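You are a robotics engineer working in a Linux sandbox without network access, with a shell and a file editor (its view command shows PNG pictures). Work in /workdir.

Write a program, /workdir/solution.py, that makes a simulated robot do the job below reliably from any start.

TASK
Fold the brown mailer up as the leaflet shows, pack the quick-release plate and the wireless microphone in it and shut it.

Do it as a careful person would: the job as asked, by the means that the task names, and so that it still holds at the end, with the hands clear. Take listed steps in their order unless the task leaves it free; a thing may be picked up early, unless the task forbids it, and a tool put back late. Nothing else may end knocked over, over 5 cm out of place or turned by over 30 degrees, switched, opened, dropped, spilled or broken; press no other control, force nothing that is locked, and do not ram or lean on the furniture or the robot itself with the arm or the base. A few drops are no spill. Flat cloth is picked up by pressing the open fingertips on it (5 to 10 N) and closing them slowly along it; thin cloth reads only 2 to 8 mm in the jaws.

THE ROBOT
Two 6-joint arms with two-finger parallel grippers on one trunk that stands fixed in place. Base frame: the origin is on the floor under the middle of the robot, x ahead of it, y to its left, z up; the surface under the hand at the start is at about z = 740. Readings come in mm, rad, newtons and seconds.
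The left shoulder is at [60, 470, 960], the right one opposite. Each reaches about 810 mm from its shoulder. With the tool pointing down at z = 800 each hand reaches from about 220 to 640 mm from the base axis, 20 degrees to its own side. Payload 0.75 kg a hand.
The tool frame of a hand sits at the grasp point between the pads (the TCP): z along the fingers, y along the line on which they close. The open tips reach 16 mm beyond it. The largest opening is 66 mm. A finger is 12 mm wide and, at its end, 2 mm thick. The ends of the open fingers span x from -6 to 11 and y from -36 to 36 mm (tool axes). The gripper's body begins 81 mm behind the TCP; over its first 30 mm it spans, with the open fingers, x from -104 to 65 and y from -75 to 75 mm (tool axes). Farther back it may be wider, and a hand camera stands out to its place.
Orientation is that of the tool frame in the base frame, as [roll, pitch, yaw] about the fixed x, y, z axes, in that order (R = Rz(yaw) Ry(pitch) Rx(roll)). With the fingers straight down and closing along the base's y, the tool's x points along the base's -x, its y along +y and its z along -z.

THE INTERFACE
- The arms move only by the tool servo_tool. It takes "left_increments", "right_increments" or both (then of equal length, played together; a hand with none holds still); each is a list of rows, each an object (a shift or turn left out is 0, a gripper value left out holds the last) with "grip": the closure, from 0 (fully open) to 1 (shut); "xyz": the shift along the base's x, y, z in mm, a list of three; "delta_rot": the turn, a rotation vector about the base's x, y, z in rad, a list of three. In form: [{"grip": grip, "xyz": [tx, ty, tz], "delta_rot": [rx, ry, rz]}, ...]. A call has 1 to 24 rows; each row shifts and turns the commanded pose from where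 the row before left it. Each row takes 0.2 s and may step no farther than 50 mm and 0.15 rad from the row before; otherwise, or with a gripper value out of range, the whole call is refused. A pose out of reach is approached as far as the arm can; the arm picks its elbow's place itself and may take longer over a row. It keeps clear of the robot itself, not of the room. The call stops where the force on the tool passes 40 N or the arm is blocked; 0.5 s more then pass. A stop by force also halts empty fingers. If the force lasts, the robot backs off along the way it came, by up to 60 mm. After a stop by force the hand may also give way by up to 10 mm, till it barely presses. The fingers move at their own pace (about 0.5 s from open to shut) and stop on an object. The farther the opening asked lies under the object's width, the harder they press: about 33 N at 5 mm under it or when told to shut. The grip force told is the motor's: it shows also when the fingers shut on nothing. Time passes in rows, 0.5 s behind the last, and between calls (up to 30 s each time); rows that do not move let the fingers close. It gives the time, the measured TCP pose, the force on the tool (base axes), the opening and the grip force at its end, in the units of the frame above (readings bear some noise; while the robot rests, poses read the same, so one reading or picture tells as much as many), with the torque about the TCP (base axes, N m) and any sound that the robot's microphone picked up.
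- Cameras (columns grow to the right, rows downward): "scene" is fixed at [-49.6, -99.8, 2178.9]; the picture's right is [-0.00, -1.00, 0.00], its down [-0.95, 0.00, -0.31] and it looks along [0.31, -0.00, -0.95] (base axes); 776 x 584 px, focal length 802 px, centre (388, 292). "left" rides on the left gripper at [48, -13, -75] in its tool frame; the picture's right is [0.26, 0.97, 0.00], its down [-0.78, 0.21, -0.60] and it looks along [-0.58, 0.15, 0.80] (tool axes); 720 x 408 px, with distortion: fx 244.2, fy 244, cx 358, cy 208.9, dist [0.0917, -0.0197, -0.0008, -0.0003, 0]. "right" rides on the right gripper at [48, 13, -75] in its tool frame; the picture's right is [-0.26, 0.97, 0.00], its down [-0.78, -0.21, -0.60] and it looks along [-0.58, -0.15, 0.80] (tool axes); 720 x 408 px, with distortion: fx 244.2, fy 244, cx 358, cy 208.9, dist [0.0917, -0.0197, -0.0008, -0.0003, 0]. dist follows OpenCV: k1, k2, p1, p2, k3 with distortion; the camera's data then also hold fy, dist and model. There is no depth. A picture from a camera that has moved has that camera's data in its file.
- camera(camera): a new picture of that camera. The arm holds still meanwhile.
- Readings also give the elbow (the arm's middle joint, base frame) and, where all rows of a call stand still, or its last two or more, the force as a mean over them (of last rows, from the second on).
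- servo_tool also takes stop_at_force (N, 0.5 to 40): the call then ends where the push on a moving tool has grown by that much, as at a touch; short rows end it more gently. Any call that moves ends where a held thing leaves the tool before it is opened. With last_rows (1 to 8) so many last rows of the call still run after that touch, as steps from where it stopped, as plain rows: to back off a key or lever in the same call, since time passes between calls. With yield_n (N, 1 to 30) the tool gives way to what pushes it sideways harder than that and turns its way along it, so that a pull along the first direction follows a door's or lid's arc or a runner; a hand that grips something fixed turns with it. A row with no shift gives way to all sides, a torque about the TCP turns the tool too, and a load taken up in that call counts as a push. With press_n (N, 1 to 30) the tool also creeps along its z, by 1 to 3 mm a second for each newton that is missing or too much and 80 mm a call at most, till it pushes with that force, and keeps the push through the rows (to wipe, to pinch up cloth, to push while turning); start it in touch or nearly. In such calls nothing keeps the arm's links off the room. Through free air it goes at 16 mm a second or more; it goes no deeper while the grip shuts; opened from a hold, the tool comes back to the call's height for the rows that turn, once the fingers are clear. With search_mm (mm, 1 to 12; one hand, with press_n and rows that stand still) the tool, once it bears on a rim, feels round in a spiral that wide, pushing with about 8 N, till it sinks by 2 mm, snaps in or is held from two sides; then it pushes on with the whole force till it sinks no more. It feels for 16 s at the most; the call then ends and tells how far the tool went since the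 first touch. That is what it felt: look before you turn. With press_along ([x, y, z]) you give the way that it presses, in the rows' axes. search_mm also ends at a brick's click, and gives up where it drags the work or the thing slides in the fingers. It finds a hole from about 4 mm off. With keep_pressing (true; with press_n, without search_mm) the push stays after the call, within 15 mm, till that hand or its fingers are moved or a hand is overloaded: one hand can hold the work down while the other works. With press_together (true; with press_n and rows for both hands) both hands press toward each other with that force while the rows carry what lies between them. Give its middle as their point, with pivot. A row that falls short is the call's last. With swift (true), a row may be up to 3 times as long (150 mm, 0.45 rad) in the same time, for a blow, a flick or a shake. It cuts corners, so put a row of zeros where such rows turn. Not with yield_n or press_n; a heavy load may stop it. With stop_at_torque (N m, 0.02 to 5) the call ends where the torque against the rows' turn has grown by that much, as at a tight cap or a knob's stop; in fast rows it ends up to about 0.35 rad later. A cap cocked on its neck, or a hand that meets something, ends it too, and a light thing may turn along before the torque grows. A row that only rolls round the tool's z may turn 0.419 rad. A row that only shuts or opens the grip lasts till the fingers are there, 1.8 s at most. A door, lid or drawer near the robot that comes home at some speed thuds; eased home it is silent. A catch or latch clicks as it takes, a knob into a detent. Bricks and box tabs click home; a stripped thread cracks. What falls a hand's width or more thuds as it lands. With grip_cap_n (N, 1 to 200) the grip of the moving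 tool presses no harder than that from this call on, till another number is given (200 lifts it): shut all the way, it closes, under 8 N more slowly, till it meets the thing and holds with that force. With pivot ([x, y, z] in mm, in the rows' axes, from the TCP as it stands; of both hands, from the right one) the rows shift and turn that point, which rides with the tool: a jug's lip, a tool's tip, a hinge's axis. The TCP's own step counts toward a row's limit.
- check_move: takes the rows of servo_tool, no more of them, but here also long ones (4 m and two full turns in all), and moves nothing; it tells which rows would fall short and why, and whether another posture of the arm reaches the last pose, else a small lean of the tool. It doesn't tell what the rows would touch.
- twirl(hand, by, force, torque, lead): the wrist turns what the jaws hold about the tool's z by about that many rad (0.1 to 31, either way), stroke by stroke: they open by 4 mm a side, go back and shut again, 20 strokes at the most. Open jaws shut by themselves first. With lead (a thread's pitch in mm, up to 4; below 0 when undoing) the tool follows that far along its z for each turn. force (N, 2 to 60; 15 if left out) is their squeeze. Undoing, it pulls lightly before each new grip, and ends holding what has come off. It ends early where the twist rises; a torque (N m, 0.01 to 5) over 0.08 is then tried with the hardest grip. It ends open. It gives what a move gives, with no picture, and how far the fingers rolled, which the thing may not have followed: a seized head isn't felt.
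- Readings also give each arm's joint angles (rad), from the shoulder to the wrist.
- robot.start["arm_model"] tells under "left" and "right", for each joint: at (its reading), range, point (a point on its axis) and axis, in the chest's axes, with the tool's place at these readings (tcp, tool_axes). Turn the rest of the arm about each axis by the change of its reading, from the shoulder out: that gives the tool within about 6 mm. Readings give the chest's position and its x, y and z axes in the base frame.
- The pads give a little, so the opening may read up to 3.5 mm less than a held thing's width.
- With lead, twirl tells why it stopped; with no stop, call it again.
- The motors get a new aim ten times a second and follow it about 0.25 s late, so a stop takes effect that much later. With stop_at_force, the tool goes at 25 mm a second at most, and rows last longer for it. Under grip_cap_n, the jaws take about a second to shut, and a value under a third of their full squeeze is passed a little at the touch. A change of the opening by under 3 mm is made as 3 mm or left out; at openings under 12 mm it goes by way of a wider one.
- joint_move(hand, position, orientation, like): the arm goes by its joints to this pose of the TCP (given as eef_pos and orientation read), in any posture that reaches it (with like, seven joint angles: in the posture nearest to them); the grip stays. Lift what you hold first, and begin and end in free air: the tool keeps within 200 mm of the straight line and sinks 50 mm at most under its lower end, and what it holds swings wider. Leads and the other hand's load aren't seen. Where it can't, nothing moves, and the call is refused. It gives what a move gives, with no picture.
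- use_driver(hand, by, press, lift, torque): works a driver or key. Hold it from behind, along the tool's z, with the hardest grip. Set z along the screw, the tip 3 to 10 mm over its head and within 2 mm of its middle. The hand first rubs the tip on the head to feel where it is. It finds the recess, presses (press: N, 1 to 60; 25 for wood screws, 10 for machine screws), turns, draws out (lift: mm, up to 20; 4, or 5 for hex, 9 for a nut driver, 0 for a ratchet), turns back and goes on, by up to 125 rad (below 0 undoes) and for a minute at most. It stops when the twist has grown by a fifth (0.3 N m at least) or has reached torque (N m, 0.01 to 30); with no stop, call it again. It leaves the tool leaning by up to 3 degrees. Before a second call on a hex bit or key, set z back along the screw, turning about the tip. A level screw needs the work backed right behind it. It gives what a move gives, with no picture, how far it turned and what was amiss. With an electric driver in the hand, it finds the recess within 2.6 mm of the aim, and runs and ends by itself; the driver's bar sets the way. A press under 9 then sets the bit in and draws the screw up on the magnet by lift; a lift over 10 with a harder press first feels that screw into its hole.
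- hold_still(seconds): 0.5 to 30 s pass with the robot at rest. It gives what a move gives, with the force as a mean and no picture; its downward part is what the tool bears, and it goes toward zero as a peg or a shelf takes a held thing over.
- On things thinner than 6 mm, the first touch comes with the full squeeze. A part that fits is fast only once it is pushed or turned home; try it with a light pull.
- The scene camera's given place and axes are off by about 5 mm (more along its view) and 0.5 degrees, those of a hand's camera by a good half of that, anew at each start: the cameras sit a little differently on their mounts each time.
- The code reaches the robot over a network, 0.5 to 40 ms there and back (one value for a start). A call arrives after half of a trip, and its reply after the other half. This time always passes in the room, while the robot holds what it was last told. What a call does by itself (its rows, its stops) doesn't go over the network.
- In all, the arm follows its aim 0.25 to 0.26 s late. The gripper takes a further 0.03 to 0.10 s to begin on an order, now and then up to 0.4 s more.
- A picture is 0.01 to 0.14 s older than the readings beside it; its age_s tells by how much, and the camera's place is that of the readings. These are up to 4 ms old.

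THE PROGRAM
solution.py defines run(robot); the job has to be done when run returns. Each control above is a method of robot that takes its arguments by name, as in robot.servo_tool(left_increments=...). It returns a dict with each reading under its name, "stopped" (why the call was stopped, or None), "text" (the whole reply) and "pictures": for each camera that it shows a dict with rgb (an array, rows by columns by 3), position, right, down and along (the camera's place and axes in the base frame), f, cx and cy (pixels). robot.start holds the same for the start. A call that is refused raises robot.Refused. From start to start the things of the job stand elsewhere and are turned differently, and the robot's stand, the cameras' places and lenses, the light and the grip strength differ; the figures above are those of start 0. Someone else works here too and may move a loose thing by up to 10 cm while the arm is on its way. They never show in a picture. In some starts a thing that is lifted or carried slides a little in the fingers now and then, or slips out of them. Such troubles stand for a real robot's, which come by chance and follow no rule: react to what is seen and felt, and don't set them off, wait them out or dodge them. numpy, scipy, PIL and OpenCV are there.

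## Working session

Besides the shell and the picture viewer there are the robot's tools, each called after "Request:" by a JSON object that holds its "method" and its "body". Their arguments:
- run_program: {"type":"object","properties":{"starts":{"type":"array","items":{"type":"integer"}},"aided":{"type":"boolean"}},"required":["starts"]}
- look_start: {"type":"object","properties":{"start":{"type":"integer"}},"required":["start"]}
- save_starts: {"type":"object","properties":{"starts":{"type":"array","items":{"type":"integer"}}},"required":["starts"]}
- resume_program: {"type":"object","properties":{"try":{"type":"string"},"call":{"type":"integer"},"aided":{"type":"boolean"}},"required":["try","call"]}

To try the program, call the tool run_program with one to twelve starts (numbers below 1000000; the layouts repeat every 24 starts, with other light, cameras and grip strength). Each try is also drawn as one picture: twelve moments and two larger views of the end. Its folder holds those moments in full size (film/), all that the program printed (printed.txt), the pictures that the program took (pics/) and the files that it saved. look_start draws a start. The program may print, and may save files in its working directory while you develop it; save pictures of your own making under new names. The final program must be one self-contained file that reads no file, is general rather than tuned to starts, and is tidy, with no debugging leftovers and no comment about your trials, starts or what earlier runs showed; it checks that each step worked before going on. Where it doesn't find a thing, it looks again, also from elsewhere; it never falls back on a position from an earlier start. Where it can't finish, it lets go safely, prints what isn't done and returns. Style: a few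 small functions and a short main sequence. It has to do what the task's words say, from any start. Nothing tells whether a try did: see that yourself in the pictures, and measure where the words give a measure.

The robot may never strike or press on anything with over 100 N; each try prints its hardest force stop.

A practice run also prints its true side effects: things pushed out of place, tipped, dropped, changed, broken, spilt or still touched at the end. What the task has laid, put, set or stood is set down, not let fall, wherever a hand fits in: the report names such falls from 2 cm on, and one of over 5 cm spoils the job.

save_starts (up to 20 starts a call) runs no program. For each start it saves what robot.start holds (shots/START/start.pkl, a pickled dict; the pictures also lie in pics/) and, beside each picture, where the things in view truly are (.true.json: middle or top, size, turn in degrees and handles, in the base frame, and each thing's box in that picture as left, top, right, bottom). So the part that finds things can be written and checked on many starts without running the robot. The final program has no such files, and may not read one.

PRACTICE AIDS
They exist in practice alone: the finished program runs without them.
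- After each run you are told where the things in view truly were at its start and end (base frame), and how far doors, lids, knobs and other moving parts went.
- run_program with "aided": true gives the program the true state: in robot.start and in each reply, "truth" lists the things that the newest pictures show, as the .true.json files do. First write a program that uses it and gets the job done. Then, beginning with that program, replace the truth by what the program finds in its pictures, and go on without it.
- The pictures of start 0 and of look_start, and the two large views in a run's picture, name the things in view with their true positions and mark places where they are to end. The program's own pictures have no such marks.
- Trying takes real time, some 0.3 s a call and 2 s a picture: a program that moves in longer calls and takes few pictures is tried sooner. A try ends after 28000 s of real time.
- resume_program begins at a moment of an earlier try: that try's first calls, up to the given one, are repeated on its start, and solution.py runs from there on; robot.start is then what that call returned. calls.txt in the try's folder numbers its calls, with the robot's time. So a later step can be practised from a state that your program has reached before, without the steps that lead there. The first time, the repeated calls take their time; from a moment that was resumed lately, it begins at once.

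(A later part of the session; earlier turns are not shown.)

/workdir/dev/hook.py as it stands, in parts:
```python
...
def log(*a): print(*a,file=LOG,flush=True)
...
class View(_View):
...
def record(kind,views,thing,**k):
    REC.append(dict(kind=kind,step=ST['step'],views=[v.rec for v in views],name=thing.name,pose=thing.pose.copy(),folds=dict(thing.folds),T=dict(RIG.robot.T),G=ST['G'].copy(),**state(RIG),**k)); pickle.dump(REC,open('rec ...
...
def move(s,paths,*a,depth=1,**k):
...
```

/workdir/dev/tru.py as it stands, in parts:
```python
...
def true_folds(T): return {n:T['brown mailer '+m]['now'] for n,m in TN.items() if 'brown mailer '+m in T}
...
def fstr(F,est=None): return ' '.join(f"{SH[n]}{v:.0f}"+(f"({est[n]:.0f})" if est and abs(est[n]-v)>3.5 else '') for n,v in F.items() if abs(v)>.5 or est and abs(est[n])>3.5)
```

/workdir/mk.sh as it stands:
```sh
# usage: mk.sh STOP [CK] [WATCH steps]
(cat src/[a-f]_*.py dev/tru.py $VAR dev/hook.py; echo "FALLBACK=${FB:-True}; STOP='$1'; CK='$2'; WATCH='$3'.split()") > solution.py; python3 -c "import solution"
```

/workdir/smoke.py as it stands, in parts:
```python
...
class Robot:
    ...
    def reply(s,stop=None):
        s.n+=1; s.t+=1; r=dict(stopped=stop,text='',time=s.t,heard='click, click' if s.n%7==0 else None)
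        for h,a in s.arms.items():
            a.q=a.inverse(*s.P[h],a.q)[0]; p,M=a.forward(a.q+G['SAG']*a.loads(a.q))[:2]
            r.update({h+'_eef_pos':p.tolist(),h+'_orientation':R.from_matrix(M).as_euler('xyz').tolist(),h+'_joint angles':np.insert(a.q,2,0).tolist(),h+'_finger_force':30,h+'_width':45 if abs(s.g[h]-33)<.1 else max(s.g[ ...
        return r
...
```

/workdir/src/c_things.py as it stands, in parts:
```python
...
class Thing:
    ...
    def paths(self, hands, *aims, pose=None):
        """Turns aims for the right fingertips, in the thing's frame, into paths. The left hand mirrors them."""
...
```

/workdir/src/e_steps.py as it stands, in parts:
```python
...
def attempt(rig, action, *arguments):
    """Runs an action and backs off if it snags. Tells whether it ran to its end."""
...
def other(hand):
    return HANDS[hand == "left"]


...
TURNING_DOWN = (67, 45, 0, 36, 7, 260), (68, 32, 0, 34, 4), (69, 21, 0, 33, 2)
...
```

```bash
cd /workdir && sed -n 400,660p src/e_steps.py; cat src/f_main.py
```

```text
    rig.move(box.paths(helper, on_rim(14, lean=0), on_rim(14, 33, lean=0), on_rim(100, 33, lean=0)), step=20, squeeze=8)
    rig.rest()


def lock_side(rig, box, hand):
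    """Rolls up one side until it stands, and its tabs have clicked or go no farther however often they are pressed."""
    shapes = [{hand + " outer": outer, hand + " top": top, hand + " inner": inner}
              for outer, top, inner in ((90, 80, 100), (50, 42, 63), (45, 0, 40), (0, 0, 22))]
    shapes[0].update({"front": 89, "back": 88, hand + " front ear": 90, hand + " back ear": 90})
    rig.heard, stood = "", 0
    for _ in range(5):
        attempt(rig, roll_second_side if box.folds[other(hand) + " top"] else roll_first_side, box, hand)
        stood += look(rig, box, {hand + " outer": 90}, shapes[:1] if clicked(rig) else shapes) < 15
        if stood >= (1 if clicked(rig) else 3):
            return
    raise Snag("the side does not lock")


# ---------------------------------------------------------------- the items

def over(z, lean, gap, u=0):
    """A grasp across an item's width, with the hand's camera toward its v."""
    return Aim((u, -4, z), leaning(*lean) @ turn(Z, 180), gap)


def parking_spot(hand):
    return np.array([400, 430 * SIDE[hand], SIDE[hand] - np.pi / 2])


def draw_near(rig, hand, item):
    """Presses the fingertips on an item and slides it toward the shoulder."""
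    def at(v, z, press=0):
        return Aim((0, v, z), leaning(0, 42 + v / 4), 16, 0, -press * (Z - Y * v / 180))
    x, y = (item.pose - rig.arms[hand].points[1])[:2]
    paths = item.paths(hand, at(-80, 80), at(0, 40), at(0, 20), at(0, 20, 8), at(-90, 20, 8), at(-90, 24), at(-90, 80),
                       pose=(*item.pose[:2], np.arctan2(-x, y)))
    rig.enter(paths)
    rig.move(paths, step=8)
    rig.rest(hand)


def grasp_lean(rig, hand, item):
    """Turns the item's frame the way that suits the wrist and returns the least lean that brings it within reach."""
    easiest = SIDE[hand] * 1.83 - np.pi / 2
    item.pose[2] = easiest + wrap(item.pose[2] - easiest, np.pi)
    for lean in sorted(product(range(-15, 16, 3), range(-32, 41, 6)), key=lambda lean: 3 * abs(lean[0]) + abs(lean[1] - 4)):
        pose = item.paths(hand, over(5, lean, JAWS))[hand][0]
        if np.linalg.norm(pose.place - WRIST * pose.axes[:, 2] - rig.arms[hand].points[1]) < 580:
            return lean
    draw_near(rig, hand, item)
    raise Snag(item.name + " lay too far out to be grasped")


def peer(rig, hand, item, lean):
    """Looks at an item from both sides and from close by, and leaves the open hand over it."""
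    above, close, grasp = item.paths(hand, *(over(z, lean, JAWS) for z in (105, 60, 5)))[hand]
    aside = 45 * unit(np.cross(Z, grasp.place - rig.arms[hand].points[1]))
    spots = [above._replace(place=above.place + aside), above._replace(place=above.place - aside), close]
    rig.enter({hand: spots + [grasp]})
    views = []
    for spot in spots:
        rig.move({hand: [spot]}, step=30)
        views.append(View(rig, hand))
    fit(views, item, 8, 0.1)
    if agreement(views[-1], item) < 0.62:
        item.misses.append(item.pose.copy())
        raise Snag(item.name + " is not where it was")


def holds(rig, hand):
    return rig.reply[hand + "_finger_force"] > 4 and 41 < rig.width(hand) < 54


def carry(rig, hand, paths, step):
    rig.move(paths, step)
    if not holds(rig, hand):
        raise Snag("the item is not in the fingers")


def pick_up(rig, hand, item):
    """Takes an item and brings it, just off the table, to the parking spot. Returns the lean of the grasp."""
    roll, nod = grasp_lean(rig, hand, item)
    peer(rig, hand, item, (roll, nod))
    rig.move(item.paths(hand, over(45, (roll, nod), JAWS), over(5, (roll, nod), JAWS)), step=16)
    if rig.offset(hand)[2] > 6:
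        raise Snag("a finger has landed on " + item.name)
    carry(rig, hand, item.paths(hand, *(over(z, (roll, nod), 33) for z in (5, 5, 5, 19))), 12)
    for k in (0, 2, 1):
        item.pose[k] = parking_spot(hand)[k]
        carry(rig, hand, item.paths(hand, over(19, (0, nod), 33)), 20)
    return 0, nod


def set_down(rig, hand, item, lean):
    carry(rig, hand, item.paths(hand, *[over(5, lean, 33)] * 2, pose=parking_spot(hand)), 12)
    rig.move(item.paths(hand, *(over(z, lean, JAWS) for z in (5, 5, 70)), pose=parking_spot(hand)))
    rig.rest(hand)


def park(rig, box, hand, item):
    set_down(rig, hand, item, pick_up(rig, hand, item))


def pack(rig, box, hand, item):
    """Lays an item on the floor of the box, on the hand's side, and sees that it lies there."""
    def at(*stages, gap=33):
        return box.paths(hand, *(over(z, lean, gap, u) for u, z in stages))
    if np.linalg.norm((item.pose - parking_spot(hand))[:2]) > 60:
        park(rig, box, hand, item)
    lean = pick_up(rig, hand, item)
    try:
        carry(rig, hand, at((240, 19), (190, 95), (34, 95)), 30)
        carry(rig, hand, at((34, 30), (34, 8), (34, 8)), 12)
        if rig.offset(hand)[2] > 8:
            raise Snag(item.name + " catches on the box")
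    except Snag:
        if holds(rig, hand):
            carry(rig, hand, at((abs(rig.arms[hand].goal.place[1] - box.pose[1]), 95), (190, 95), (240, 19)), 30)
            set_down(rig, hand, item, lean)
        raise
    rig.move(at((34, 8), (34, 8), (34, 90), gap=rig.width(hand) + 6), step=20)
    rig.move(at((34, 100), (34, 100), gap=JAWS))
    view = View(rig, hand)
    rig.move(at((200, 130), gap=JAWS), step=25)
    rig.rest(hand)
    item.pose[:] = *placed(box.pose, (-34 * SIDE[hand], 0)), box.pose[2]
    fit([view], item, 5, 0.06)
    if agreement(view, item) < 0.5:
        raise Snag(item.name + " is not to be seen in the box")


def shift_item(rig, box, action, items, hand):
    """Parks or packs the hand's item, and looks for it anew whenever it gets away."""
    item = items[hand]
    for _ in range(5):
        if attempt(rig, action, box, hand, item):
            return
        locate(tour(rig, SURVEY), item, [items[other(hand)].pose, *item.misses[1:]])
        if action is pack:
            look(rig, box, {})
            if np.all(np.abs((item.pose - box.pose)[:2]) < (45, 75)):
                return
    raise Snag(item.name + " keeps getting away")


# ---------------------------------------------------------------- the lid

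def upward(angle):
    """The direction along a lid that leans this far forward from upright."""
    return cos(angle) * Z - sin(angle) * Y


def on_lid(box, u, along, forward=0):
    """A point on the lid, were it tipped forward by so much more, and the lid's lean from upright."""
    back = box.folds["back"]
    lean = back + box.folds["lid"] - 90 + forward
    return np.array([u, 61.5 + 63 * cos(back), 1.5 + 63 * sin(back)]) + along * upward(lean), lean


def bend_flaps(rig, box, hands, pinch, start, angle, rest):
    """Pinches flaps that stand at `start`, bends them to `angle` and lets them go at `rest`."""
    start *= start > 12
    bend = [pinch(a, 0, 4) for a in np.linspace(start, angle, 8)[1:]]
    rig.enter(box.paths(hands, backed(pinch(start, 30), 90), pinch(start), *bend))
    rig.move(box.paths(hands, pinch(start, 30)), step=16)
    rig.pinch(box.paths(hands, pinch(start)))
    rig.move(box.paths(hands, *bend))
    rig.move(box.paths(hands, *map(pinch, np.linspace(angle, rest + 5, 4)[1:]), pinch(rest, 24), backed(pinch(rest, 24), 70)))
    rig.rest(hands)


def fold_tuck(rig, box):
    """Pinches the tuck flap from the side and bends it forward past square."""
    def pinch(angle, gap=0, press=0):
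        hinge, lean = on_lid(box, 35, 119.8, press)
        along = upward(lean + angle)
        return Aim(hinge + 22 * along, tool_axes(-cos(62) * along - sin(62) * X, -upward(lean + angle + 90)), gap, 0, -press * Z)
    bend_flaps(rig, box, "right", pinch, box.folds["tuck"], 112, 54)


def fold_wings(rig, box):
    """Pinches the lid's wings and bends them forward."""
    def pinch(angle, gap=0, _=0):
        hinge, lean = on_lid(box, 87.2, 78)
        along, face = cos(angle) * X + sin(angle) * upward(lean + 90), cos(angle) * upward(lean + 90) - sin(angle) * X
        return Aim(hinge + 14 * along, tool_axes(-along, face), gap)
    hands = [hand for hand in HANDS if box.folds[hand + " wing"] < 33]
    bend_flaps(rig, box, hands, pinch, min(box.folds[hand + " wing"] for hand in HANDS), 88, 45)


def lower_lid(rig, box):
    """Straddles the lid's edges, pushes the wings in and leads them into the box, drawing the box nearer meanwhile."""
    def astride(lid, u, ahead, gap, slant, down=0, fore=0):
        front = upward(lid + 90)
        tip = np.array([87.2 + u, 62, 64.5]) + 85 * upward(lid) + ahead * front
        return Aim(tip, tool_axes(sin(slant) * front - cos(slant) * X, cos(slant) * front + sin(slant) * X), gap, 1, fore * front - down * upward(lid))

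    def go(*stages, **pace):
        rig.move(box.paths(HANDS, *(astride(*stage) for stage in stages)), **pace)
    rig.enter(box.paths(HANDS, astride(0, 110, 50, 38, 0), astride(0, -8, 29, 33, 12), astride(60, -7, 28, 33, 22)))
    go((0, 75, 14, 38, 5), (0, 36, 16, 38, 8), step=20)
    go((0, 24, 22, 38, 8), (0, 12, 28, 36, 10), (0, 0, 30, 35, 10), (0, -8, 29, 33, 12, 3), step=6, squeeze=4)
    go((10, -8, 29, 33, 14, 7, 3), (25, -8, 29, 33, 17, 6, 4), step=6)
    start = box.pose[0]
    for part, stage in ((0.3, (40, -8, 29, 33, 20, 2, 4)), (0.6, (50, -8, 29, 33, 20, 1, 4)), (1, (60, -7, 28, 33, 22, 0, 4))):
        box.pose[0] = blend(start, SHUTTING_X, part)
        go(stage, step=6)
    go((60, 5, 27, 33, 24, 0, 4), step=4)
    go((60, 30, 22, 33, 24), (50, 70, 10, 33, 24))
    rig.rest()
    box.pose[0] -= 10


def lead_tuck(rig, box):
    """With the left hand behind the box, leads the tuck flap in behind the front wall."""
    def stop(off, u=0, push=0):
        return Aim((u, 69 + off, 38 + u / 2), turn(Y, 52) @ tool_axes(-Z, X) @ turn(Y, -20), 36, 0, -push * Y)

    def on_tuck(lid, tuck, push=0, down=0, off=0, along=36):
        tip = np.array([0, 62, 64.5]) + 119.8 * upward(lid) + along * upward(lid + tuck) + (2 + off) * upward(lid + tuck - 90)
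        return Aim(tip, turn(X, 40) @ tool_axes(-Z, Y), 42, -1, push * upward(lid + tuck + 90) + down * upward(lid + tuck))

    def both(left, right):
        return {**box.paths("left", *left), **box.paths("right", *right)}
    lid, tuck = box.folds["lid"], box.folds["tuck"]
    rig.enter(both([stop(25, 130), stop(0)], [on_tuck(lid, tuck, off=50), on_tuck(lid, tuck), on_tuck(60, 112)]))
    rig.move(both([stop(15), stop(0)], [on_tuck(lid, tuck, off=20), on_tuck(lid, tuck, off=8)]), step=16)
    rig.move(both([stop(0, push=push) for push in (0, 0, 1, 2)],
                  [on_tuck(lid, tuck), on_tuck(44, 75, 2), on_tuck(50, 95, 4), on_tuck(56, 112, 5, 1)]), step=5)
    rig.move(both([stop(0, push=2)] * 3, [on_tuck(62, 112, 5, 3), on_tuck(69, 109, 5, 5, along=34), on_tuck(73, 105, 3, 6, along=30)]), step=4)
    rig.move(both([stop(0), stop(25)], [backed(on_tuck(73, 105, along=30), distance) for distance in (12, 60)]), step=8)
    rig.move(both([stop(25, 130)], [on_top(60, off=30)]), step=20)
    rig.rest("left")


def on_top(lid, press=0, off=0):
    return Aim(np.array([0, 62, 66 + off]) + 98 * upward(lid), turn(X, 30) @ tool_axes(-Z, Y), 0, 0, -press * Z)


def press_lid(rig, box):
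    """Leads the tuck flap in, unless it is in already, and presses the lid home."""
    if box.folds["lid"] < 65 or box.folds["tuck"] < 80:
        lead_tuck(rig, box)
    else:
        rig.enter(box.paths("right", on_top(60, off=30), on_top(90)))
    rig.move(box.paths("right", on_top(68), on_top(80, 10), on_top(90, 14), on_top(91, 18)), step=5)
    rig.move(box.paths("right", on_top(90), on_top(90, off=80)), step=10)
    rig.rest("right")


def shut_lid(rig, box):
    """Only the tuck flap inside the box keeps the lid level, so a level lid is a shut one."""
    for _ in range(3):
        attempt(rig, press_lid, box)
        if look(rig, box, {"lid": 91}, ({"tuck": 88}, {"lid": 35, "tuck": 53})) < 5:
            return
    raise Snag("the lid does not stay shut")


# ---------------------------------------------------------------- the job

def steps(items):
    """The job as rows of what is to be done, the function that does it and its further arguments."""
    return [("find the things", survey, items),
            *((f"set {items[hand].name} aside", shift_item, park, items, hand) for hand in HANDS),
            ("lay the blank straight", line_up),
            *((f"raise the {wall} wall", raise_wall, wall) for wall in ("back", "front")),
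            *((f"fold in the {hand} ears", fold, partial(fold_ears, hand=hand), {f"{hand} {wall} ear": 85 for wall in WALLS})
              for hand in ("right", "left")),
            ("lift the inner walls", fold, pry_inner_walls, both_sides("inner", 22)),
            *((f"roll up and lock the {hand} side", lock_side, hand) for hand in ("right", "left")),
            *((f"pack {items[hand].name}", shift_item, pack, items, hand) for hand in HANDS),
            ("fold the tuck flap", fold, fold_tuck, {"tuck": 53}),
            ("fold the lid's wings", fold, fold_wings, both_sides("wing", 42)),
            ("lead the wings into the box", fold, lower_lid, {"lid": 34, **both_sides("wing", 86)}),
            ("shut the lid", shut_lid)]


def run(robot):
    rig, (box, items) = Rig(robot), make_things()
    todo = steps(items)
    try:
        while todo:
            _, step, *arguments = todo[0]
            step(rig, box, *arguments)
            todo.pop(0)
    except (Snag, robot.Refused) as trouble:
        rig.withdraw()
        print(f"Stopped: {trouble}. Not done: {'; '.join(row[0] for row in todo)}.")
    else:
        print("The mailer is folded, packed and shut.")
```

```bash
cd /workdir && ls runs | tail -40; cat t30.py; cat rolls.py; for s in 076_start91 076_start135; do echo == $s; sed -n '/# lockR/,/# lockL/p' runs/$s/log.txt | head -40; done
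```

```text
072_start68
073_start51
073_start58
073_start61
073_start68
073_start76
073_start77
073_start89
073_start90
073_start91
073_start93
073_start94
073_start95
074_start51
074_start61
074_start76
074_start77
074_start89
074_start93
075_start100
075_start101
075_start103
075_start112
075_start113
075_start58
075_start68
075_start90
075_start91
075_start93
075_start94
075_start95
076_start113
076_start122
076_start127
076_start135
076_start140
076_start141
076_start91
076_start94
077_start91
import re,glob
for d in sorted(glob.glob('runs/07[56]_start*')):
    L=open(d+'/log.txt').read(); 
    if '# lockR' not in L: continue
    pre,post=L.split('# lockR'); touches=re.findall(r'touch (\S+)\(\S+ (\S+)\(',pre); err=re.findall(r'err (\[.*?\])',pre)[-1]; li=re.findall(r'look.* li(\d+).* ri(\d+)',pre)[-1]
    for h,k,txt in (('r',1,post.split('# lockL')[0]),('l',0,post.split('# lockL')[1] if '# lockL' in post else '')):
        o=re.findall(r'roll_over '+h+r'(\[.*?\])',txt)[:5]; c=re.search(r'close_side.* '+h+r't(\d+) '+h+r'i(\d+)',txt)
        if c and h=='r': print(d[5:].replace('start',''),h,'rise',' '.join(t[k] for t in touches[-4:]),err,'i0',li[k],*o,'close',c[1],c[2])
import sys,re,glob
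for d in sorted(glob.glob(f'runs/{sys.argv[1]}_start*')):
    L=open(d+'/log.txt').read().split('\n'); i=0
    for i,l in enumerate(L):
        if 'variant' not in l: continue
        h=l.split()[1][0]; out=[]; j=i+1
        while 'roll_over' in L[j] or '!' in L[j]:
            g=lambda k:(re.search(r' %s%s(-?\d+)'%(h,k),L[j]) or [0,'0'])[1]
            out.append(f"{g('o')}/{g('t')}/{g('i')}"); j+=1
        s=[]
        while 'seat_tabs' in L[j] or '!' in L[j] or 'SNAG' in L[j]:
            s.append('C' if 'click' in L[j] else 'X' if 'seat' not in L[j] else L[j].split('seat_tabs')[1].strip()[1:]); j+=1
        print(d[-2:],h,l.split()[2],' '.join(out[int(sys.argv[2]):]),'|',' '.join(s))
== 076_start91
# lockR call 455 t 694.0
    . 458 hold_floor l[-3,1,3] 
    . 461 raise_side r[0,-7,-2] 
    . 463 raise_side r[-1,0,-1] 
    . 464 free_floor l[0,0,-2] 
    . 468 clamp_ears l[-2,0,1] 
    . 469 clamp_ears l[-1,0,-1]w6.0 
    . 470 roll_over r[-1,-1,-1] 
    . 471 roll_over r[-3,2,-2] 
    . 472 roll_over r[-2,2,-1] 
    . 473 roll_over r[-8,11,-1] 
    . 474 roll_over r[0,2,-1] 
    . 476 close_side r[-1,5,1]w8.4 [395.0, 7.0, 743.0] -90.0 1 F83 B83 lfe95 lbe92 lo1 lt1 rfe90 rbe90 ro90 rt63 ri117
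    . 478 seat_tabs r[-1,1,-2]w63.4 [395.0, 7.0, 741.0] -90.0  F84 B83 lfe94 lbe91 lo1 rfe88 rbe84 ro54 rt34 ri66
    . 479 free_ears l[-2,3,-3] 
  look 0.22 0.50 0.47 0.45 at (395 7 -90.2)  err [0.4 0.7 -0.1] F71 L-1 lfe86 lbe84 lo1 lt1 li24 rfe88 rbe84 ro54 rt34(42) ri66(59)
    . 495 clamp_ears l[-1,-1,0] 
    . 496 clamp_ears l[-1,0,-3] 
    . 501 roll_again r[-1,1,0] [395.0, 14.0, 741.0] -91.0  F88 B88 lfe99 lbe95 lo1 lt1 rfe89 rbe89 ro89 rt53 ri107
    . 503 close_side r[-1,4,2]w8.4 [394.0, 13.0, 743.0] -92.0 1 F88 B88 lfe100 lbe95 lo1 lt1 rfe90 rbe90 ro90 rt59 ri120
    . 505 seat_tabs r[-3,3,6]w8.6 [393.0, 12.0, 741.0] -92.0  F88 B88 lfe98 lbe93 lo1 lt1 rfe90 rbe90 ro90 rt60 ri120
    . 507 seat_tabs r[-3,3,3]w8.4 [393.0, 12.0, 741.0] -92.0  F88 B88 lfe98 lbe93 lo1 lt1 rfe90 rbe90 ro90 rt60 ri119
    . 509 close_side r[2,3,4]w8.4 [394.0, 12.0, 741.0] -92.0  F88 B88 lfe98 lbe94 lo1 lt1 rfe90 rbe90 ro90 rt59 ri121
    . 511 seat_tabs r[2,3,13]w8.4 [394.0, 12.0, 741.0] -92.0  F88 B88 lfe98 lbe94 lo1 lt1 rfe90 rbe90 ro90 rt60 ri119
    . 513 seat_tabs r[2,3,9]w8.4 [394.0, 12.0, 741.0] -92.0  F88 B88 lfe98 lbe94 lo1 lt1 rfe90 rbe90 ro90 rt60 ri119
    . 515 seat_tabs r[0,0,0] [394.0, 11.0, 742.0] -92.0  B88 lfe98 lbe93 lo1 lt1 rfe88 rbe86 ro54 rt34 ri71
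    . 518 seat_tabs r[0,0,-2] [394.0, 11.0, 741.0] -92.0  B88 lfe97 lbe93 lo1 lt1 rfe87 rbe86 ro52 rt34 ri71
    . 519 free_ears l[-2,1,-3] 
  look 0.22 0.49 0.44 0.43 at (394 11 -91.9)  err [0.3 0.5 0.0] F71 L-1 lfe86 lbe84 lo1 lt1 li24 rfe87 rbe84 ro52 rt34(42) ri71(64)
    . 535 clamp_ears l[-1,0,1] 
    . 536 clamp_ears l[-1,-1,-2] 
    . 541 roll_again r[-2,2,-1] [395.0, 19.0, 741.0] -93.0  F89 B89 lfe102 lbe99 lw1 lo1 lt1 rfe90 rbe90 ro89 rt51 ri110
    . 543 close_side r[-2,4,1]w8.4 [393.0, 17.0, 744.0] -94.0 1 F89 B89 lfe101 lbe98 lw1 lo1 lt1 rfe90 rbe90 ro90 rt59 ri121
    . 545 seat_tabs r[-5,2,-2]w9.6 [392.0, 15.0, 741.0] -94.0  F89 B89 lfe98 lbe94 lw1 lo1 lt1 rfe90 rbe90 ro90 rt61 ri119
    . 547 seat_tabs r[-5,0,-5]w8.4 [391.0, 12.0, 741.0] -94.0  F89 B89 lfe96 lbe92 lw1 lo1 lt1 rfe90 rbe90 ro90 rt60 ri119
    . 549 close_side r[2,1,0]w8.4 [392.0, 14.0, 743.0] -94.0 1 F89 B90 lfe98 lbe94 lw1 lo1 lt1 rfe90 rbe90 ro90 rt59 ri121
    . 551 seat_tabs r[0,1,6]w8.6 [391.0, 13.0, 741.0] -95.0  F89 B90 lfe96 lbe92 lw1 lo1 lt1 rfe90 rbe90 ro90 rt60 ri120
    . 553 seat_tabs r[0,1,3]w8.4 [391.0, 13.0, 741.0] -95.0  F89 B90 lfe96 lbe92 lw1 lo1 lt1 rfe90 rbe90 ro90 rt60 ri119
    . 555 seat_tabs r[0,0,-1] [392.0, 12.0, 742.0] -94.0  B90 lfe96 lbe92 lw1 lo1 lt1 rfe88 rbe87 ro54 rt34 ri72
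    . 558 seat_tabs r[1,1,-2] [392.0, 12.0, 741.0] -94.0  B90 lfe96 lbe92 lw1 lo1 lt1 rfe86 rbe87 ro52 rt34 ri72
== 076_start135
# lockR call 437 t 655.1
    . 440 hold_floor l[-3,0,1] 
    . 443 raise_side r[-1,-6,-3] 
    . 445 raise_side r[-1,3,-1] 
    . 446 free_floor l[-1,0,-1] 
    . 450 clamp_ears l[-2,-1,1] 
    . 451 clamp_ears l[-1,-2,-1]w6.7 
    . 452 roll_over r[0,1,-1] 
    . 453 roll_over r[-1,1,-1] 
    . 454 roll_over r[-1,3,2] 
    . 455 roll_over r[-6,13,1] 
    . 456 roll_over r[0,3,0]w34.6 
    . 458 close_side r[0,5,2]w8.5 [402.0, 9.0, 743.0] -93.0 1 F85 B83 lfe98 lbe91 lo2 lt1 rfe90 rbe90 ro90 rt69 ri111
    . 460 seat_tabs r[0,1,-1] [402.0, 8.0, 741.0] -93.0  F85 lfe96 lbe89 lo1 lt1 rfe86 rbe85 rw1 ro53 rt38 ri61
    . 461 free_ears l[-2,2,-2] 
  look 0.28 0.45 0.38 0.38 at (402 8 -93.2)  err [-0.1 -0.5 -0.2] F72 L-1 lfe86 lbe83 lo1 lt1 li24(17) rfe86 rbe85 rw1 ro53 rt38(42) ri61(58)
    . 477 clamp_ears l[-2,1,0] 
    . 478 clamp_ears l[-1,0,-3]w6.6 
    . 483 roll_again r[-1,2,1] [402.0, 17.0, 741.0] -94.0  F88 B88 lfe103 lbe98 lo1 lt1 rfe90 rbe89 ro89 rt61 ri101
    . 485 close_side r[0,4,1]w8.4 [401.0, 13.0, 742.0] -95.0 1 F88 B88 lfe100 lbe94 lo1 lt1 rfe90 rbe90 ro90 rt65 ri115
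    . 487 seat_tabs r[-1,4,8]w8.5 [401.0, 12.0, 741.0] -95.0  F88 B88 lfe99 lbe93 lo1 lt1 rfe90 rbe90 ro90 rt66 ri114
    . 489 seat_tabs r[-1,4,5]w8.4 [401.0, 12.0, 741.0] -95.0  F88 B88 lfe99 lbe94 lo1 lt1 rfe90 rbe90 ro90 rt65 ri114
    . 491 close_side r[1,4,3]w8.5 [401.0, 13.0, 742.0] -95.0  F89 B88 lfe99 lbe94 lo1 lt1 rfe90 rbe90 ro90 rt64 ri116
    . 493 seat_tabs r[1,4,11]w8.6 [401.0, 13.0, 741.0] -95.0  F89 B88 lfe99 lbe94 lo1 lt1 rfe90 rbe90 ro90 rt65 ri115
    . 495 seat_tabs r[1,4,8]w8.5 [401.0, 13.0, 741.0] -95.0  F89 B88 lfe99 lbe94 lo1 lt1 rfe90 rbe90 ro90 rt66 ri114
    . 497 seat_tabs r[0,0,0] [401.0, 11.0, 742.0] -95.0  F89 lfe97 lbe92 lo1 lt1 rfe87 rbe86 rw1 ro53 rt38 ri69
    . 500 seat_tabs r[2,0,-1] [401.0, 11.0, 741.0] -95.0  F89 lfe97 lbe92 lo1 lt1 rfe86 rbe85 rw1 ro51 rt38 ri68
    . 501 free_ears l[-1,1,-2] 
  look 0.29 0.48 0.42 0.43 at (401 11 -95.0)  err [0.2 -0.4 -0.1] F72 L-1 lfe86 lbe83 lo1(5) lt1 li24(16) rfe86 rbe85 rw1 ro51 rt38(42) ri68(65)
    . 517 clamp_ears l[-1,-1,0]w64.9 
    . 518 clamp_ears l[-1,0,-3]w6.7 
    . 523 roll_again r[-2,2,1] [402.0, 18.0, 741.0] -96.0  F88 B89 lfe100 lbe97 lo1 lt1 rfe89 rbe90 ro89 rt58 ri104
    . 525 close_side r[-2,5,1]w8.6 [400.0, 16.0, 742.0] -97.0 1 F88 B90 lfe99 lbe94 lo1 lt1 rfe90 rbe90 ro90 rt62 ri117
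    . 527 seat_tabs r[-3,4,8]w8.6 [399.0, 15.0, 741.0] -97.0  F88 B90 lfe97 lbe93 lo1 lt1 rfe90 rbe90 ro90 rt63 ri117
    . 529 seat_tabs r[-2,4,4]w8.5 [399.0, 15.0, 741.0] -97.0  F88 B90 lfe97 lbe93 lo1 lt1 rfe90 rbe90 ro90 rt63 ri117
    . 531 close_side r[3,4,4]w8.4 [400.0, 16.0, 741.0] -97.0  F88 B90 lfe98 lbe94 lo1 lt1 rfe90 rbe90 ro90 rt63 ri117
    . 533 seat_tabs r[3,4,12]w8.4 [400.0, 16.0, 741.0] -97.0  F88 B90 lfe98 lbe94 lo1 lt1 rfe90 rbe90 ro90 rt63 ri117
    . 535 seat_tabs r[3,4,10]w8.2 [400.0, 16.0, 741.0] -97.0  F88 B90 lfe98 lbe94 lo1 lt1 rfe90 rbe90 ro90 rt63 ri117
    . 537 seat_tabs r[0,0,0] [400.0, 14.0, 742.0] -97.0  B90 lfe97 lbe92 lo1 lt1 rfe87 rbe87 rw1 ro53 rt38 ri70
    . 540 seat_tabs r[2,0,0] [400.0, 14.0, 741.0] -97.0  B90 lfe97 lbe92 lo1 lt1 rfe86 rbe87 rw1 ro50 rt38 ri70
```

```bash
cd /workdir && for s in runs/074_*; do echo == $s; sed -n '/# lockR/,/# lockL/p' $s/log.txt | grep -E "roll_over|close_side|pinch|look" | cut -c1-170 | head -16; done | head -110
```

```text
== runs/074_start51
    . 417 roll_over r[-2,0,-1] [406.0, -7.0, 741.0] -90.0  B88 lfe93 lbe91 lw1 lt1 rfe88 rbe88 ro77 rt3 ri27
    . 419 roll_over r[-1,0,-1] [407.0, -7.0, 741.0] -90.0  B88 lfe93 lbe91 lw1 lt1 rfe87 rbe86 ro56 rt2 ri24
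    . 421 roll_over r[-2,1,-2] [407.0, -7.0, 741.0] -90.0  F86 B88 lfe93 lbe91 lw1 lt1 rfe87 rbe86 ro52 rt1 ri23
    . 423 roll_over r[0,1,-2] [407.0, -7.0, 741.0] -90.0  F86 B88 lfe93 lbe92 lw1 lt1 rfe87 rbe86 ro52 rt1 ri23
    . 425 roll_over r[0,0,-2] [407.0, -7.0, 741.0] -90.0  B88 lfe93 lbe92 lw1 lt1 rfe87 rbe86 ro52 rt1 ri23
    . 427 roll_over r[-2,2,-2] [407.0, -7.0, 741.0] -90.0  B88 lfe94 lbe92 lw1 lt1 rfe87 rbe87 ro61 rt1 ri23
    . 429 roll_over r[-2,2,-2] [407.0, -7.0, 741.0] -90.0  B88 lfe94 lbe92 lw1 lt1 rfe88 rbe88 ro76 rt1 ri23
    . 431 roll_over r[-2,1,-2] [407.0, -7.0, 741.0] -90.0  B88 lfe94 lbe92 lw1 lt1 rfe90 rbe90 ro90 rt5 ri25
    . 433 roll_over r[-1,2,0] [409.0, -6.0, 741.0] -89.0  B88 lfe94 lbe93 lw1 lt1 rfe90 rbe90 ro90 rt11 ri33
    . 435 roll_over r[-2,4,1] [409.0, 0.0, 741.0] -90.0  F87 B89 lfe100 lbe99 lw1 rfe90 rbe90 ro90 rt3 ri26
    . 437 roll_over r[-3,9,1]w42.6 [409.0, 4.0, 741.0] -91.0  F87 B89 lfe103 lbe102 lw1 rfe90 rbe90 ro90 rt16 ri38
    . 439 roll_over r[-6,12,0] [408.0, 4.0, 741.0] -91.0  F87 B90 lfe104 lbe102 lw1 rfe90 rbe90 ro90 rt51 ri38
    . 441 roll_over r[-8,11,-3] [408.0, 4.0, 741.0] -91.0  F87 B90 lfe104 lbe102 lw1 rfe90 rbe90 ro90 rt72 ri38
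    . 443 roll_over r[-8,6,-3] [408.0, 4.0, 741.0] -91.0  F87 B90 lfe104 lbe102 lw1 rfe89 rbe89 ro87 rt86 ri43
    . 445 roll_over r[-5,3,-3] [408.0, 4.0, 741.0] -91.0  F87 B90 lfe104 lbe102 lw1 rfe89 rbe90 ro89 rt98 ri49
    . 447 roll_over r[-3,5,0]w35.3 [408.0, 4.0, 741.0] -91.0  F87 B90 lfe104 lbe102 lw1 rfe90 rbe90 ro89 rt98 ri55
== runs/074_start61
    . 359 roll_over r[-1,-1,-1] [395.0, 5.0, 741.0] -90.0  B86 lfe91 lbe87 lw1 lt1 rfe88 rbe88 ro77 rt3 ri28
    . 361 roll_over r[-2,-1,0] [395.0, 5.0, 741.0] -90.0  B86 lfe91 lbe87 lw1 lt1 rfe87 rbe85 ro56 rt2 ri25
    . 363 roll_over r[-3,0,0] [395.0, 5.0, 741.0] -90.0  F85 B86 lfe91 lbe88 lw1 lt1 rfe87 rbe84 ro52 rt1 ri24
    . 365 roll_over r[0,0,0] [395.0, 5.0, 741.0] -90.0  F85 B86 lfe91 lbe88 lw1 lt1 rfe87 rbe84 ro52 rt1 ri24
    . 367 roll_over r[1,1,1] [395.0, 5.0, 741.0] -90.0  B86 lfe92 lbe88 lw1 lt1 rfe87 rbe84 ro52 rt1 ri24
    . 369 roll_over r[0,2,1] [395.0, 5.0, 741.0] -90.0  B86 lfe92 lbe88 lw1 lt1 rfe87 rbe86 ro61 rt1 ri24
    . 371 roll_over r[-1,2,-1] [395.0, 5.0, 741.0] -90.0  B86 lfe92 lbe88 lw1 lt1 rfe88 rbe88 ro77 rt1 ri24
    . 373 roll_over r[-1,1,-2] [395.0, 5.0, 741.0] -90.0  B86 lfe92 lbe88 lw1 lt1 rfe90 rbe90 ro90 rt4 ri28
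    . 375 roll_over r[-2,3,0] [395.0, 5.0, 741.0] -90.0  B86 lfe92 lbe88 lw1 lt1 rfe90 rbe90 ro90 rt10 ri40
    . 377 roll_over r[-2,4,3] [395.0, 5.0, 741.0] -90.0  B86 lfe92 lbe88 lw1 lt1 rfe90 rbe90 ro90 rt7 ri39
    . 379 roll_over r[-5,11,0] [395.0, 5.0, 741.0] -90.0  B86 lfe92 lbe88 lw1 lt1 rfe90 rbe90 ro90 rt17 ri52
    . 381 roll_over r[-10,14,-3] [395.0, 5.0, 741.0] -90.0  B86 lfe92 lbe88 lw1 lt1 rfe90 rbe90 ro90 rt33 ri57
    . 383 roll_over r[-10,11,-5] [395.0, 5.0, 741.0] -90.0  B86 lfe92 lbe88 lw1 lt1 rfe90 rbe90 ro90 rt50 ri60
    . 385 roll_over r[-7,6,-5] [395.0, 5.0, 741.0] -90.0  F85 lfe92 lbe88 lw1 lt1 rfe89 rbe89 ro89 rt66 ri59
    . 387 roll_over r[-4,1,-5]w34.3 [395.0, 5.0, 741.0] -90.0  F85 B86 lfe92 lbe89 lw1 lt1 rfe89 rbe89 ro88 rt80 ri61
    . 389 roll_over r[-1,2,-2] [395.0, 5.0, 741.0] -90.0  F85 B86 lfe92 lbe89 lw1 lt1 rfe90 rbe90 ro90 rt88 ri58
== runs/074_start76
    . 358 roll_over r[0,0,-1] [398.0, -5.0, 741.0] -92.0  F86 lfe93 lbe86 lt1 rfe88 rbe87 ro78 rt3 ri28
    . 360 roll_over r[-2,0,-1] [398.0, -5.0, 741.0] -92.0  F86 lfe93 lbe86 lt1 rfe87 rbe84 ro56 rt2 ri25
    . 362 roll_over r[0,-1,0] [398.0, -5.0, 741.0] -92.0  F86 B83 lfe94 lbe87 lt1 rfe87 rbe84 ro52 rt1 ri24
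    . 364 roll_over r[0,0,-2] [398.0, -5.0, 741.0] -92.0  F86 B83 lfe94 lbe87 lt1 rfe87 rbe84 ro52 rt1 ri24
    . 366 roll_over r[-1,0,-1] [398.0, -5.0, 741.0] -92.0  F86 lfe94 lbe87 lt1 rfe87 rbe84 ro52 rt1 ri24
    . 368 roll_over r[-2,1,-1] [398.0, -5.0, 741.0] -92.0  F86 lfe94 lbe87 lt1 rfe87 rbe84 ro61 rt1 ri24
    . 370 roll_over r[-1,1,-2] [398.0, -5.0, 741.0] -92.0  F86 lfe94 lbe87 lt1 rfe88 rbe87 ro76 rt1 ri24
    . 372 roll_over r[-1,0,-3] [398.0, -5.0, 742.0] -92.0  F86 lfe94 lbe87 lt1 rfe90 rbe90 ro90 rt5 ri28
    . 374 roll_over r[-2,3,0] [398.0, -5.0, 741.0] -92.0  F86 lfe94 lbe88 lt1 rfe90 rbe90 ro90 rt10 ri40
    . 376 roll_over r[-2,4,3] [398.0, -5.0, 741.0] -92.0  F86 lfe95 lbe88 lt1 rfe90 rbe90 ro90 rt8 ri39
    . 378 roll_over r[-4,12,0] [398.0, -4.0, 741.0] -93.0  F86 lfe95 lbe88 lt1 rfe92 rbe91 ro90 rt18 ri52
    . 380 roll_over r[-9,15,-4] [398.0, -4.0, 741.0] -93.0  F86 lfe95 lbe88 lt1 rfe91 rbe91 ro90 rt34 ri55
    . 382 roll_over r[-10,13,-5] [398.0, -4.0, 741.0] -93.0  F86 lfe95 lbe88 lt1 rfe91 rbe91 ro90 rt52 ri57
    . 384 roll_over r[-7,5,-6] [398.0, -4.0, 741.0] -93.0  F86 lfe95 lbe88 lt1 rfe90 rbe90 ro90 rt70 ri56
    . 386 roll_over r[-4,1,-5] [398.0, -4.0, 741.0] -93.0  F86 B84 lfe95 lbe88 lt1 rfe89 rbe89 ro89 rt81 ri58
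    . 388 roll_over r[0,0,-3] [398.0, -4.0, 741.0] -93.0  F86 B84 lfe96 lbe88 lt1 rfe89 rbe89 ro89 rt85 ri64
== runs/074_start77
    . 376 roll_over r[-1,-1,-3] [395.0, 10.0, 741.0] -91.0  B85 lfe92 lbe89 lt1 rfe88 rbe88 rw1 ro77 rt3 ri26
    . 378 roll_over r[-1,-1,-2] [395.0, 10.0, 741.0] -91.0  B85 lfe92 lbe89 lt1 rfe86 rbe84 rw1 ro55 rt2 ri23
    . 380 roll_over r[-1,0,-1] [395.0, 10.0, 741.0] -91.0  F85 B85 lfe92 lbe89 lt1 rfe86 rbe83 ro52 rt1 ri23
    . 382 roll_over r[0,0,-1] [395.0, 10.0, 741.0] -91.0  F85 B85 lfe92 lbe89 lt1 rfe86 rbe83 ro52 rt1 ri23
    . 384 roll_over r[-1,-1,-3] [395.0, 10.0, 741.0] -91.0  B85 lfe92 lbe89 lt1 rfe86 rbe83 rw1 ro52 rt1 ri23
    . 386 roll_over r[-1,1,-2] [396.0, 10.0, 741.0] -91.0  B85 lfe92 lbe89 lt1 rfe86 rbe85 rw1 ro60 rt1 ri23
    . 388 roll_over r[-1,2,-1] [396.0, 10.0, 741.0] -91.0  B85 lfe92 lbe89 lt1 rfe88 rbe87 rw1 ro76 rt1 ri23
    . 390 roll_over r[-2,1,-2] [396.0, 10.0, 741.0] -91.0  B85 lfe92 lbe89 lt1 rfe90 rbe90 rw1 ro90 rt4 ri24
    . 392 roll_over r[-2,3,0] [396.0, 10.0, 741.0] -91.0  B85 lfe92 lbe90 lt1 rfe90 rbe90 rw1 ro90 rt9 ri33
    . 394 roll_over r[-2,3,2] [396.0, 10.0, 741.0] -91.0  B85 lfe92 lbe90 lo1 lt1 rfe90 rbe90 rw1 ro90 rt7 ri34
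    . 396 roll_over r[-4,9,0] [395.0, 10.0, 741.0] -91.0  B85 lfe93 lbe90 lo1 lt1 rfe92 rbe92 rw1 ro91 rt17 ri46
    . 398 roll_over r[-9,13,-3] [395.0, 10.0, 741.0] -92.0  B85 lfe93 lbe90 lo1 lt1 rfe92 rbe92 rw1 ro90 rt35 ri49
    . 400 roll_over r[-9,12,-3] [395.0, 10.0, 741.0] -92.0  B85 lfe93 lbe90 lo1 lt1 rfe92 rbe91 rw1 ro90 rt56 ri49
    . 402 roll_over r[-6,6,-4] [395.0, 10.0, 741.0] -92.0  B85 lfe93 lbe90 lo1 lt1 rfe90 rbe90 rw1 ro90 rt76 ri48
    . 404 roll_over r[-3,2,-4] [395.0, 10.0, 741.0] -92.0  F86 B85 lfe93 lbe90 lo1 lt1 rfe89 rbe89 ro88 rt85 ri53
    . 406 roll_over r[-1,3,-1] [395.0, 10.0, 741.0] -92.0  F86 B85 lfe93 lbe90 lo1 lt1 rfe89 rbe89 ro89 rt94 ri51
== runs/074_start89
    . 376 roll_over r[1,0,-3] [405.0, 6.0, 741.0] -93.0  F84 lfe91 lbe86 rfe88 rbe87 ro77 rt3 ri28
    . 378 roll_over r[0,0,-2] [405.0, 6.0, 741.0] -93.0  F84 lfe92 lbe86 rfe86 rbe83 ro55 rt2 ri24
    . 380 roll_over r[-1,-1,0] [405.0, 6.0, 741.0] -93.0  F84 B83 lfe92 lbe86 rfe86 rbe83 ro52 rt1 ri24
    . 382 roll_over r[1,1,0] [405.0, 6.0, 741.0] -93.0  F84 B83 lfe92 lbe86 rfe86 rbe83 ro52 rt1 ri24
    . 384 roll_over r[0,1,-1] [405.0, 6.0, 741.0] -93.0  F84 lfe92 lbe87 rfe86 rbe83 ro52 rt1 ri24
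    . 386 roll_over r[0,2,0] [405.0, 6.0, 741.0] -93.0  F84 lfe92 lbe87 rfe86 rbe84 ro60 rt1 ri24
    . 388 roll_over r[0,4,1] [405.0, 6.0, 741.0] -93.0  F84 lfe92 lbe87 rfe87 rbe87 ro76 rt1 ri24
    . 390 roll_over r[-1,2,-1] [405.0, 6.0, 741.0] -93.0  F84 lfe92 lbe87 rfe90 rbe90 ro90 rt4 ri24
    . 392 roll_over r[0,4,1] [406.0, 6.0, 741.0] -92.0  F84 lfe93 lbe88 rfe106 rbe103 ro92 rt10 ri33
    . 394 roll_over r[-3,2,-1] [407.0, 11.0, 741.0] -92.0  F85 lfe98 lbe92 rfe90 rbe90 ro90 rt3 ri25
    . 396 roll_over r[-3,10,0]w42.6 [408.0, 18.0, 741.0] -94.0  F85 B84 lfe103 lbe97 lw1 rfe112 rbe106 ro92 rt12 ri30
    . 398 roll_over r[-4,11,1]w42.8 [408.0, 18.0, 741.0] -94.0  F85 B84 lfe103 lbe97 rfe119 rbe112 ro92 rt50 ri34
    . 400 roll_over r[-6,12,-1] [408.0, 18.0, 741.0] -94.0  F85 B84 lfe103 lbe97 rfe101 rbe99 ro91 rt71 ri36
    . 402 roll_over r[-6,7,-2] [408.0, 18.0, 741.0] -94.0  F85 B84 lfe103 lbe97 rfe89 rbe89 ro88 rt89 ri43
    . 404 roll_over r[-3,5,0] [408.0, 18.0, 741.0] -94.0  F85 B84 lfe103 lbe97 rfe89 rbe90 ro89 rt91 ri57
    . 406 roll_over r[-2,4,-1]w35.1 [408.0, 18.0, 741.0] -94.0  F85 B84 lfe103 lbe97 rfe89 rbe90 ro89 rt91 ri68
== runs/074_start93
    . 375 roll_over r[-1,-2,-1] [399.0, 8.0, 741.0] -92.0  F87 lfe91 lbe88 lt1 rfe88 rbe88 ro76 rt3 ri26
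    . 377 roll_over r[-1,1,-2] [399.0, 8.0, 741.0] -92.0  F87 lfe91 lbe88 lt1 rfe86 rbe85 ro55 rt2 ri23
    . 379 roll_over r[-2,1,-1] [399.0, 8.0, 741.0] -92.0  F87 B86 lfe91 lbe89 lt1 rfe86 rbe84 ro52 rt1 ri23
    . 381 roll_over r[0,1,-1] [399.0, 8.0, 741.0] -92.0  F87 B86 lfe91 lbe89 lt1 rfe86 rbe84 ro52 rt1 ri23
    . 383 roll_over r[0,0,-2] [399.0, 8.0, 741.0] -92.0  F87 lfe91 lbe89 lt1 rfe86 rbe84 ro52 rt1 ri23
    . 385 roll_over r[-1,2,-1] [399.0, 8.0, 741.0] -92.0  F87 lfe91 lbe89 lt1 rfe86 rbe86 ro59 rt1 ri23
    . 387 roll_over r[-2,2,0] [399.0, 8.0, 741.0] -92.0  F87 lfe91 lbe89 lt1 rfe88 rbe88 ro75 rt1 ri23
    . 389 roll_over r[-1,2,-2] [399.0, 8.0, 741.0] -92.0  F87 lfe92 lbe89 lt1 rfe90 rbe90 ro90 rt2 ri23
    . 391 roll_over r[0,2,-1] [400.0, 9.0, 741.0] -91.0  F87 lfe92 lbe90 lt1 rfe90 rbe90 ro90 rt9 ri31
    . 393 roll_over r[-1,3,0] [401.0, 12.0, 741.0] -91.0  F87 lfe96 lbe93 lt1 rfe90 rbe90 ro90 rt5 ri29
    . 395 roll_over r[-2,9,1]w42.7 [400.0, 13.0, 741.0] -92.0  F87 B87 lfe97 lbe94 rfe90 rbe90 ro90 rt20 ri41
    . 397 roll_over r[-7,13,-2] [400.0, 13.0, 741.0] -92.0  F87 B87 lfe97 lbe95 rfe90 rbe90 ro90 rt44 ri44
    . 399 roll_over r[-7,10,-4] [400.0, 13.0, 741.0] -92.0  F87 B87 lfe97 lbe95 rfe90 rbe90 ro90 rt65 ri44
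    . 401 roll_over r[-6,6,-5] [400.0, 13.0, 741.0] -92.0  F87 B87 lfe97 lbe95 rfe89 rbe89 ro87 rt85 ri43
    . 403 roll_over r[-3,3,-5] [400.0, 13.0, 741.0] -92.0  F88 B87 lfe97 lbe95 lt1 rfe89 rbe89 ro89 rt95 ri49
    . 405 roll_over r[0,4,0] [400.0, 13.0, 741.0] -92.0  F88 B87 lfe97 lbe95 lt1 rfe89 rbe89 ro89 rt98 ri52
```

```bash
cd /workdir && export OMP_NUM_THREADS=1 OPENBLAS_NUM_THREADS=1 && cat > dev/var.py <<'EOF'
def lock_side(rig,box,hand):
    attempt(rig,roll_first_side,box,hand)
def roll_over(rig, box, hand):
    def go(*stages, aim=on_side, **pace):
        rig.move(box.paths(hand, *starmap(aim, stages)), **pace)
    def shot():
        v=[View(rig,hand),View(rig,other(hand)),View(rig,'scene')]; record('roll',v,box); log('   pic',rig.robot.pic-2,fstr(true_folds(rig.robot.T)),'F',rig.reply[hand+'_ft_force'])
    go((75, 40, 33), (55, 30, 33), (35, 24, 33), (35, 24, 9), aim=under)
    go((47, 24, 9), (60, 26, 9, 2), (75, 29, 9, 3), (90, 33, 9, 4), aim=under, step=6)
    shot()
    go((94, 79, 15, 0, 4, 205), (94, 79, 15, 44, 4, 205), step=6, squeeze=4)
    shot()
    go((90, 77, 15, 44, 15, 215), step=2.5)
    shot()
    go((85, 73, 12, 44, 22, 226), step=2.5)
    shot()
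    go((80, 68, 8, 44, 18, 232), step=5)
    shot()
    go((72, 58, 4, 40, 11, 245), step=5)
    shot()
    go(*TURNING_DOWN, step=5)
EOF
VAR=dev/var.py FB=False sh mk.sh "lockR" "" "close_side" && python3 smoke.py 0 1 | tail -5; cat smoke.py | head -40
```

```text
   ! 364  click, click

FAIL lockR 'right_ft_force'
calls 268
"""Runs solution.py as built on a fake robot that follows commands; vision is stubbed below the hook's wrappers. argv: snag rate"""
import pickle,sys,os,json,numpy as np
src=open('/workdir/solution.py').read(); os.makedirs('/tmp/smoke',exist_ok=True); start=pickle.load(open('/workdir/shots/13/start.pkl','rb')); os.chdir('/tmp/smoke')
RATE=float(sys.argv[1]) if len(sys.argv)>1 else 0; rnd=np.random.default_rng(int(sys.argv[2]) if len(sys.argv)>2 else 0)
stub='''
def places(views,t,*a): yield 1,np.array([300.,-20,-1.3])
def sightings(views,blank,doubt): return [(v,*v.pose(),np.eye(6)) for v in views]
def locate(v,t,avoid): list(avoid); t.pose[:]=(480,300*(1 if 'plate' in t.name else -1),.4); return 1
def search(v,t,k,*a): return np.zeros(len(k))
def refine(v,t,k,*a): return np.ones(100),0
def scan(*a): pass
_ag=agreement
def agreement(v,t): _ag(v,t); return 1
'''
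k=src.index('# ---------------------------------------------------------------- looking about'); G={}; exec(src[:k]+stub+src[k:],G); R=G['Rotation']
class Robot:
    class Refused(Exception): pass
    def __init__(s):
        s.start=start; s.t=0; s.n=0; s.arms={h:G['Arm'](h,start) for h in G['HANDS']}; s.P={h:list(G['read_pose'](start,h)) for h in s.arms}; s.g=dict.fromkeys(s.arms,66.)
    def reply(s,stop=None):
        s.n+=1; s.t+=1; r=dict(stopped=stop,text='',time=s.t,heard='click, click' if s.n%7==0 else None)
        for h,a in s.arms.items():
            a.q=a.inverse(*s.P[h],a.q)[0]; p,M=a.forward(a.q+G['SAG']*a.loads(a.q))[:2]
            r.update({h+'_eef_pos':p.tolist(),h+'_orientation':R.from_matrix(M).as_euler('xyz').tolist(),h+'_joint angles':np.insert(a.q,2,0).tolist(),h+'_finger_force':30,h+'_width':45 if abs(s.g[h]-33)<.1 else max(s.g[h],8)})
        return r
    def joint_move(s,**k):
        json.dumps(k); h=k['hand']; s.P[h]=[np.array(k['position']),R.from_euler('xyz',k['orientation']).as_matrix()]; s.arms[h].q=np.delete(k['like'],2); return s.reply()
    def servo_tool(s,**k):
        json.dumps(k); L={len(v) for m,v in k.items() if 'incr' in m}; assert len(L)==1 and 0<min(L)<25,L; assert set(k)<={'left_increments','right_increments','grip_cap_n'}
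        for h in s.arms:
            for row in k.get(h+'_increments',[]):
                assert np.linalg.norm(row['xyz'])<=50 and np.linalg.norm(row['delta_rot'])<=.15
                s.P[h]=[s.P[h][0]+row['xyz'],R.from_rotvec(row['delta_rot']).as_matrix()@s.P[h][1]]; s.g[h]=66*(1-row['grip']); s.arms[h].q=s.arms[h].inverse(*s.P[h],s.arms[h].q)[0]
        return s.reply(rnd.choice(['force','stopped in row 1 (right hand): the held thing left the tool']) if rnd.random()<RATE else None)
    def camera(s,camera):
        p=dict(start['pictures'][camera])
        if camera in s.arms: a=s.arms[camera]; x,M=s.P[camera]; C=M@a.lens[1]; p.update(position=x+M@a.lens[0],right=C[:,0],down=C[:,1],along=C[:,2])
        return dict(pictures={camera:p},truth=[])
if os.path.exists('log.txt') and 'class Spy' not in src: os.remove('log.txt')
r=Robot(); G['run'](r); print('calls',r.n); os.system("grep -v '^    \\.' log.txt 2>/dev/null | grep -v 'look\\|touch\\|^#' | cut -c1-150 | tail -12")
```

```bash
cd /workdir && export OMP_NUM_THREADS=1 OPENBLAS_NUM_THREADS=1 && sed -i "s/rig.reply\[hand+'_ft_force'\]/rig.reply.get(hand+'_ft_force')/" dev/var.py && VAR=dev/var.py FB=False sh mk.sh "lockR" "" "close_side" && python3 smoke.py 0 1 | tail -5
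```

```text
   pic 108  F None
   pic 111  F None
   ! 387  click, click
END call 391 t 277
calls 277
```

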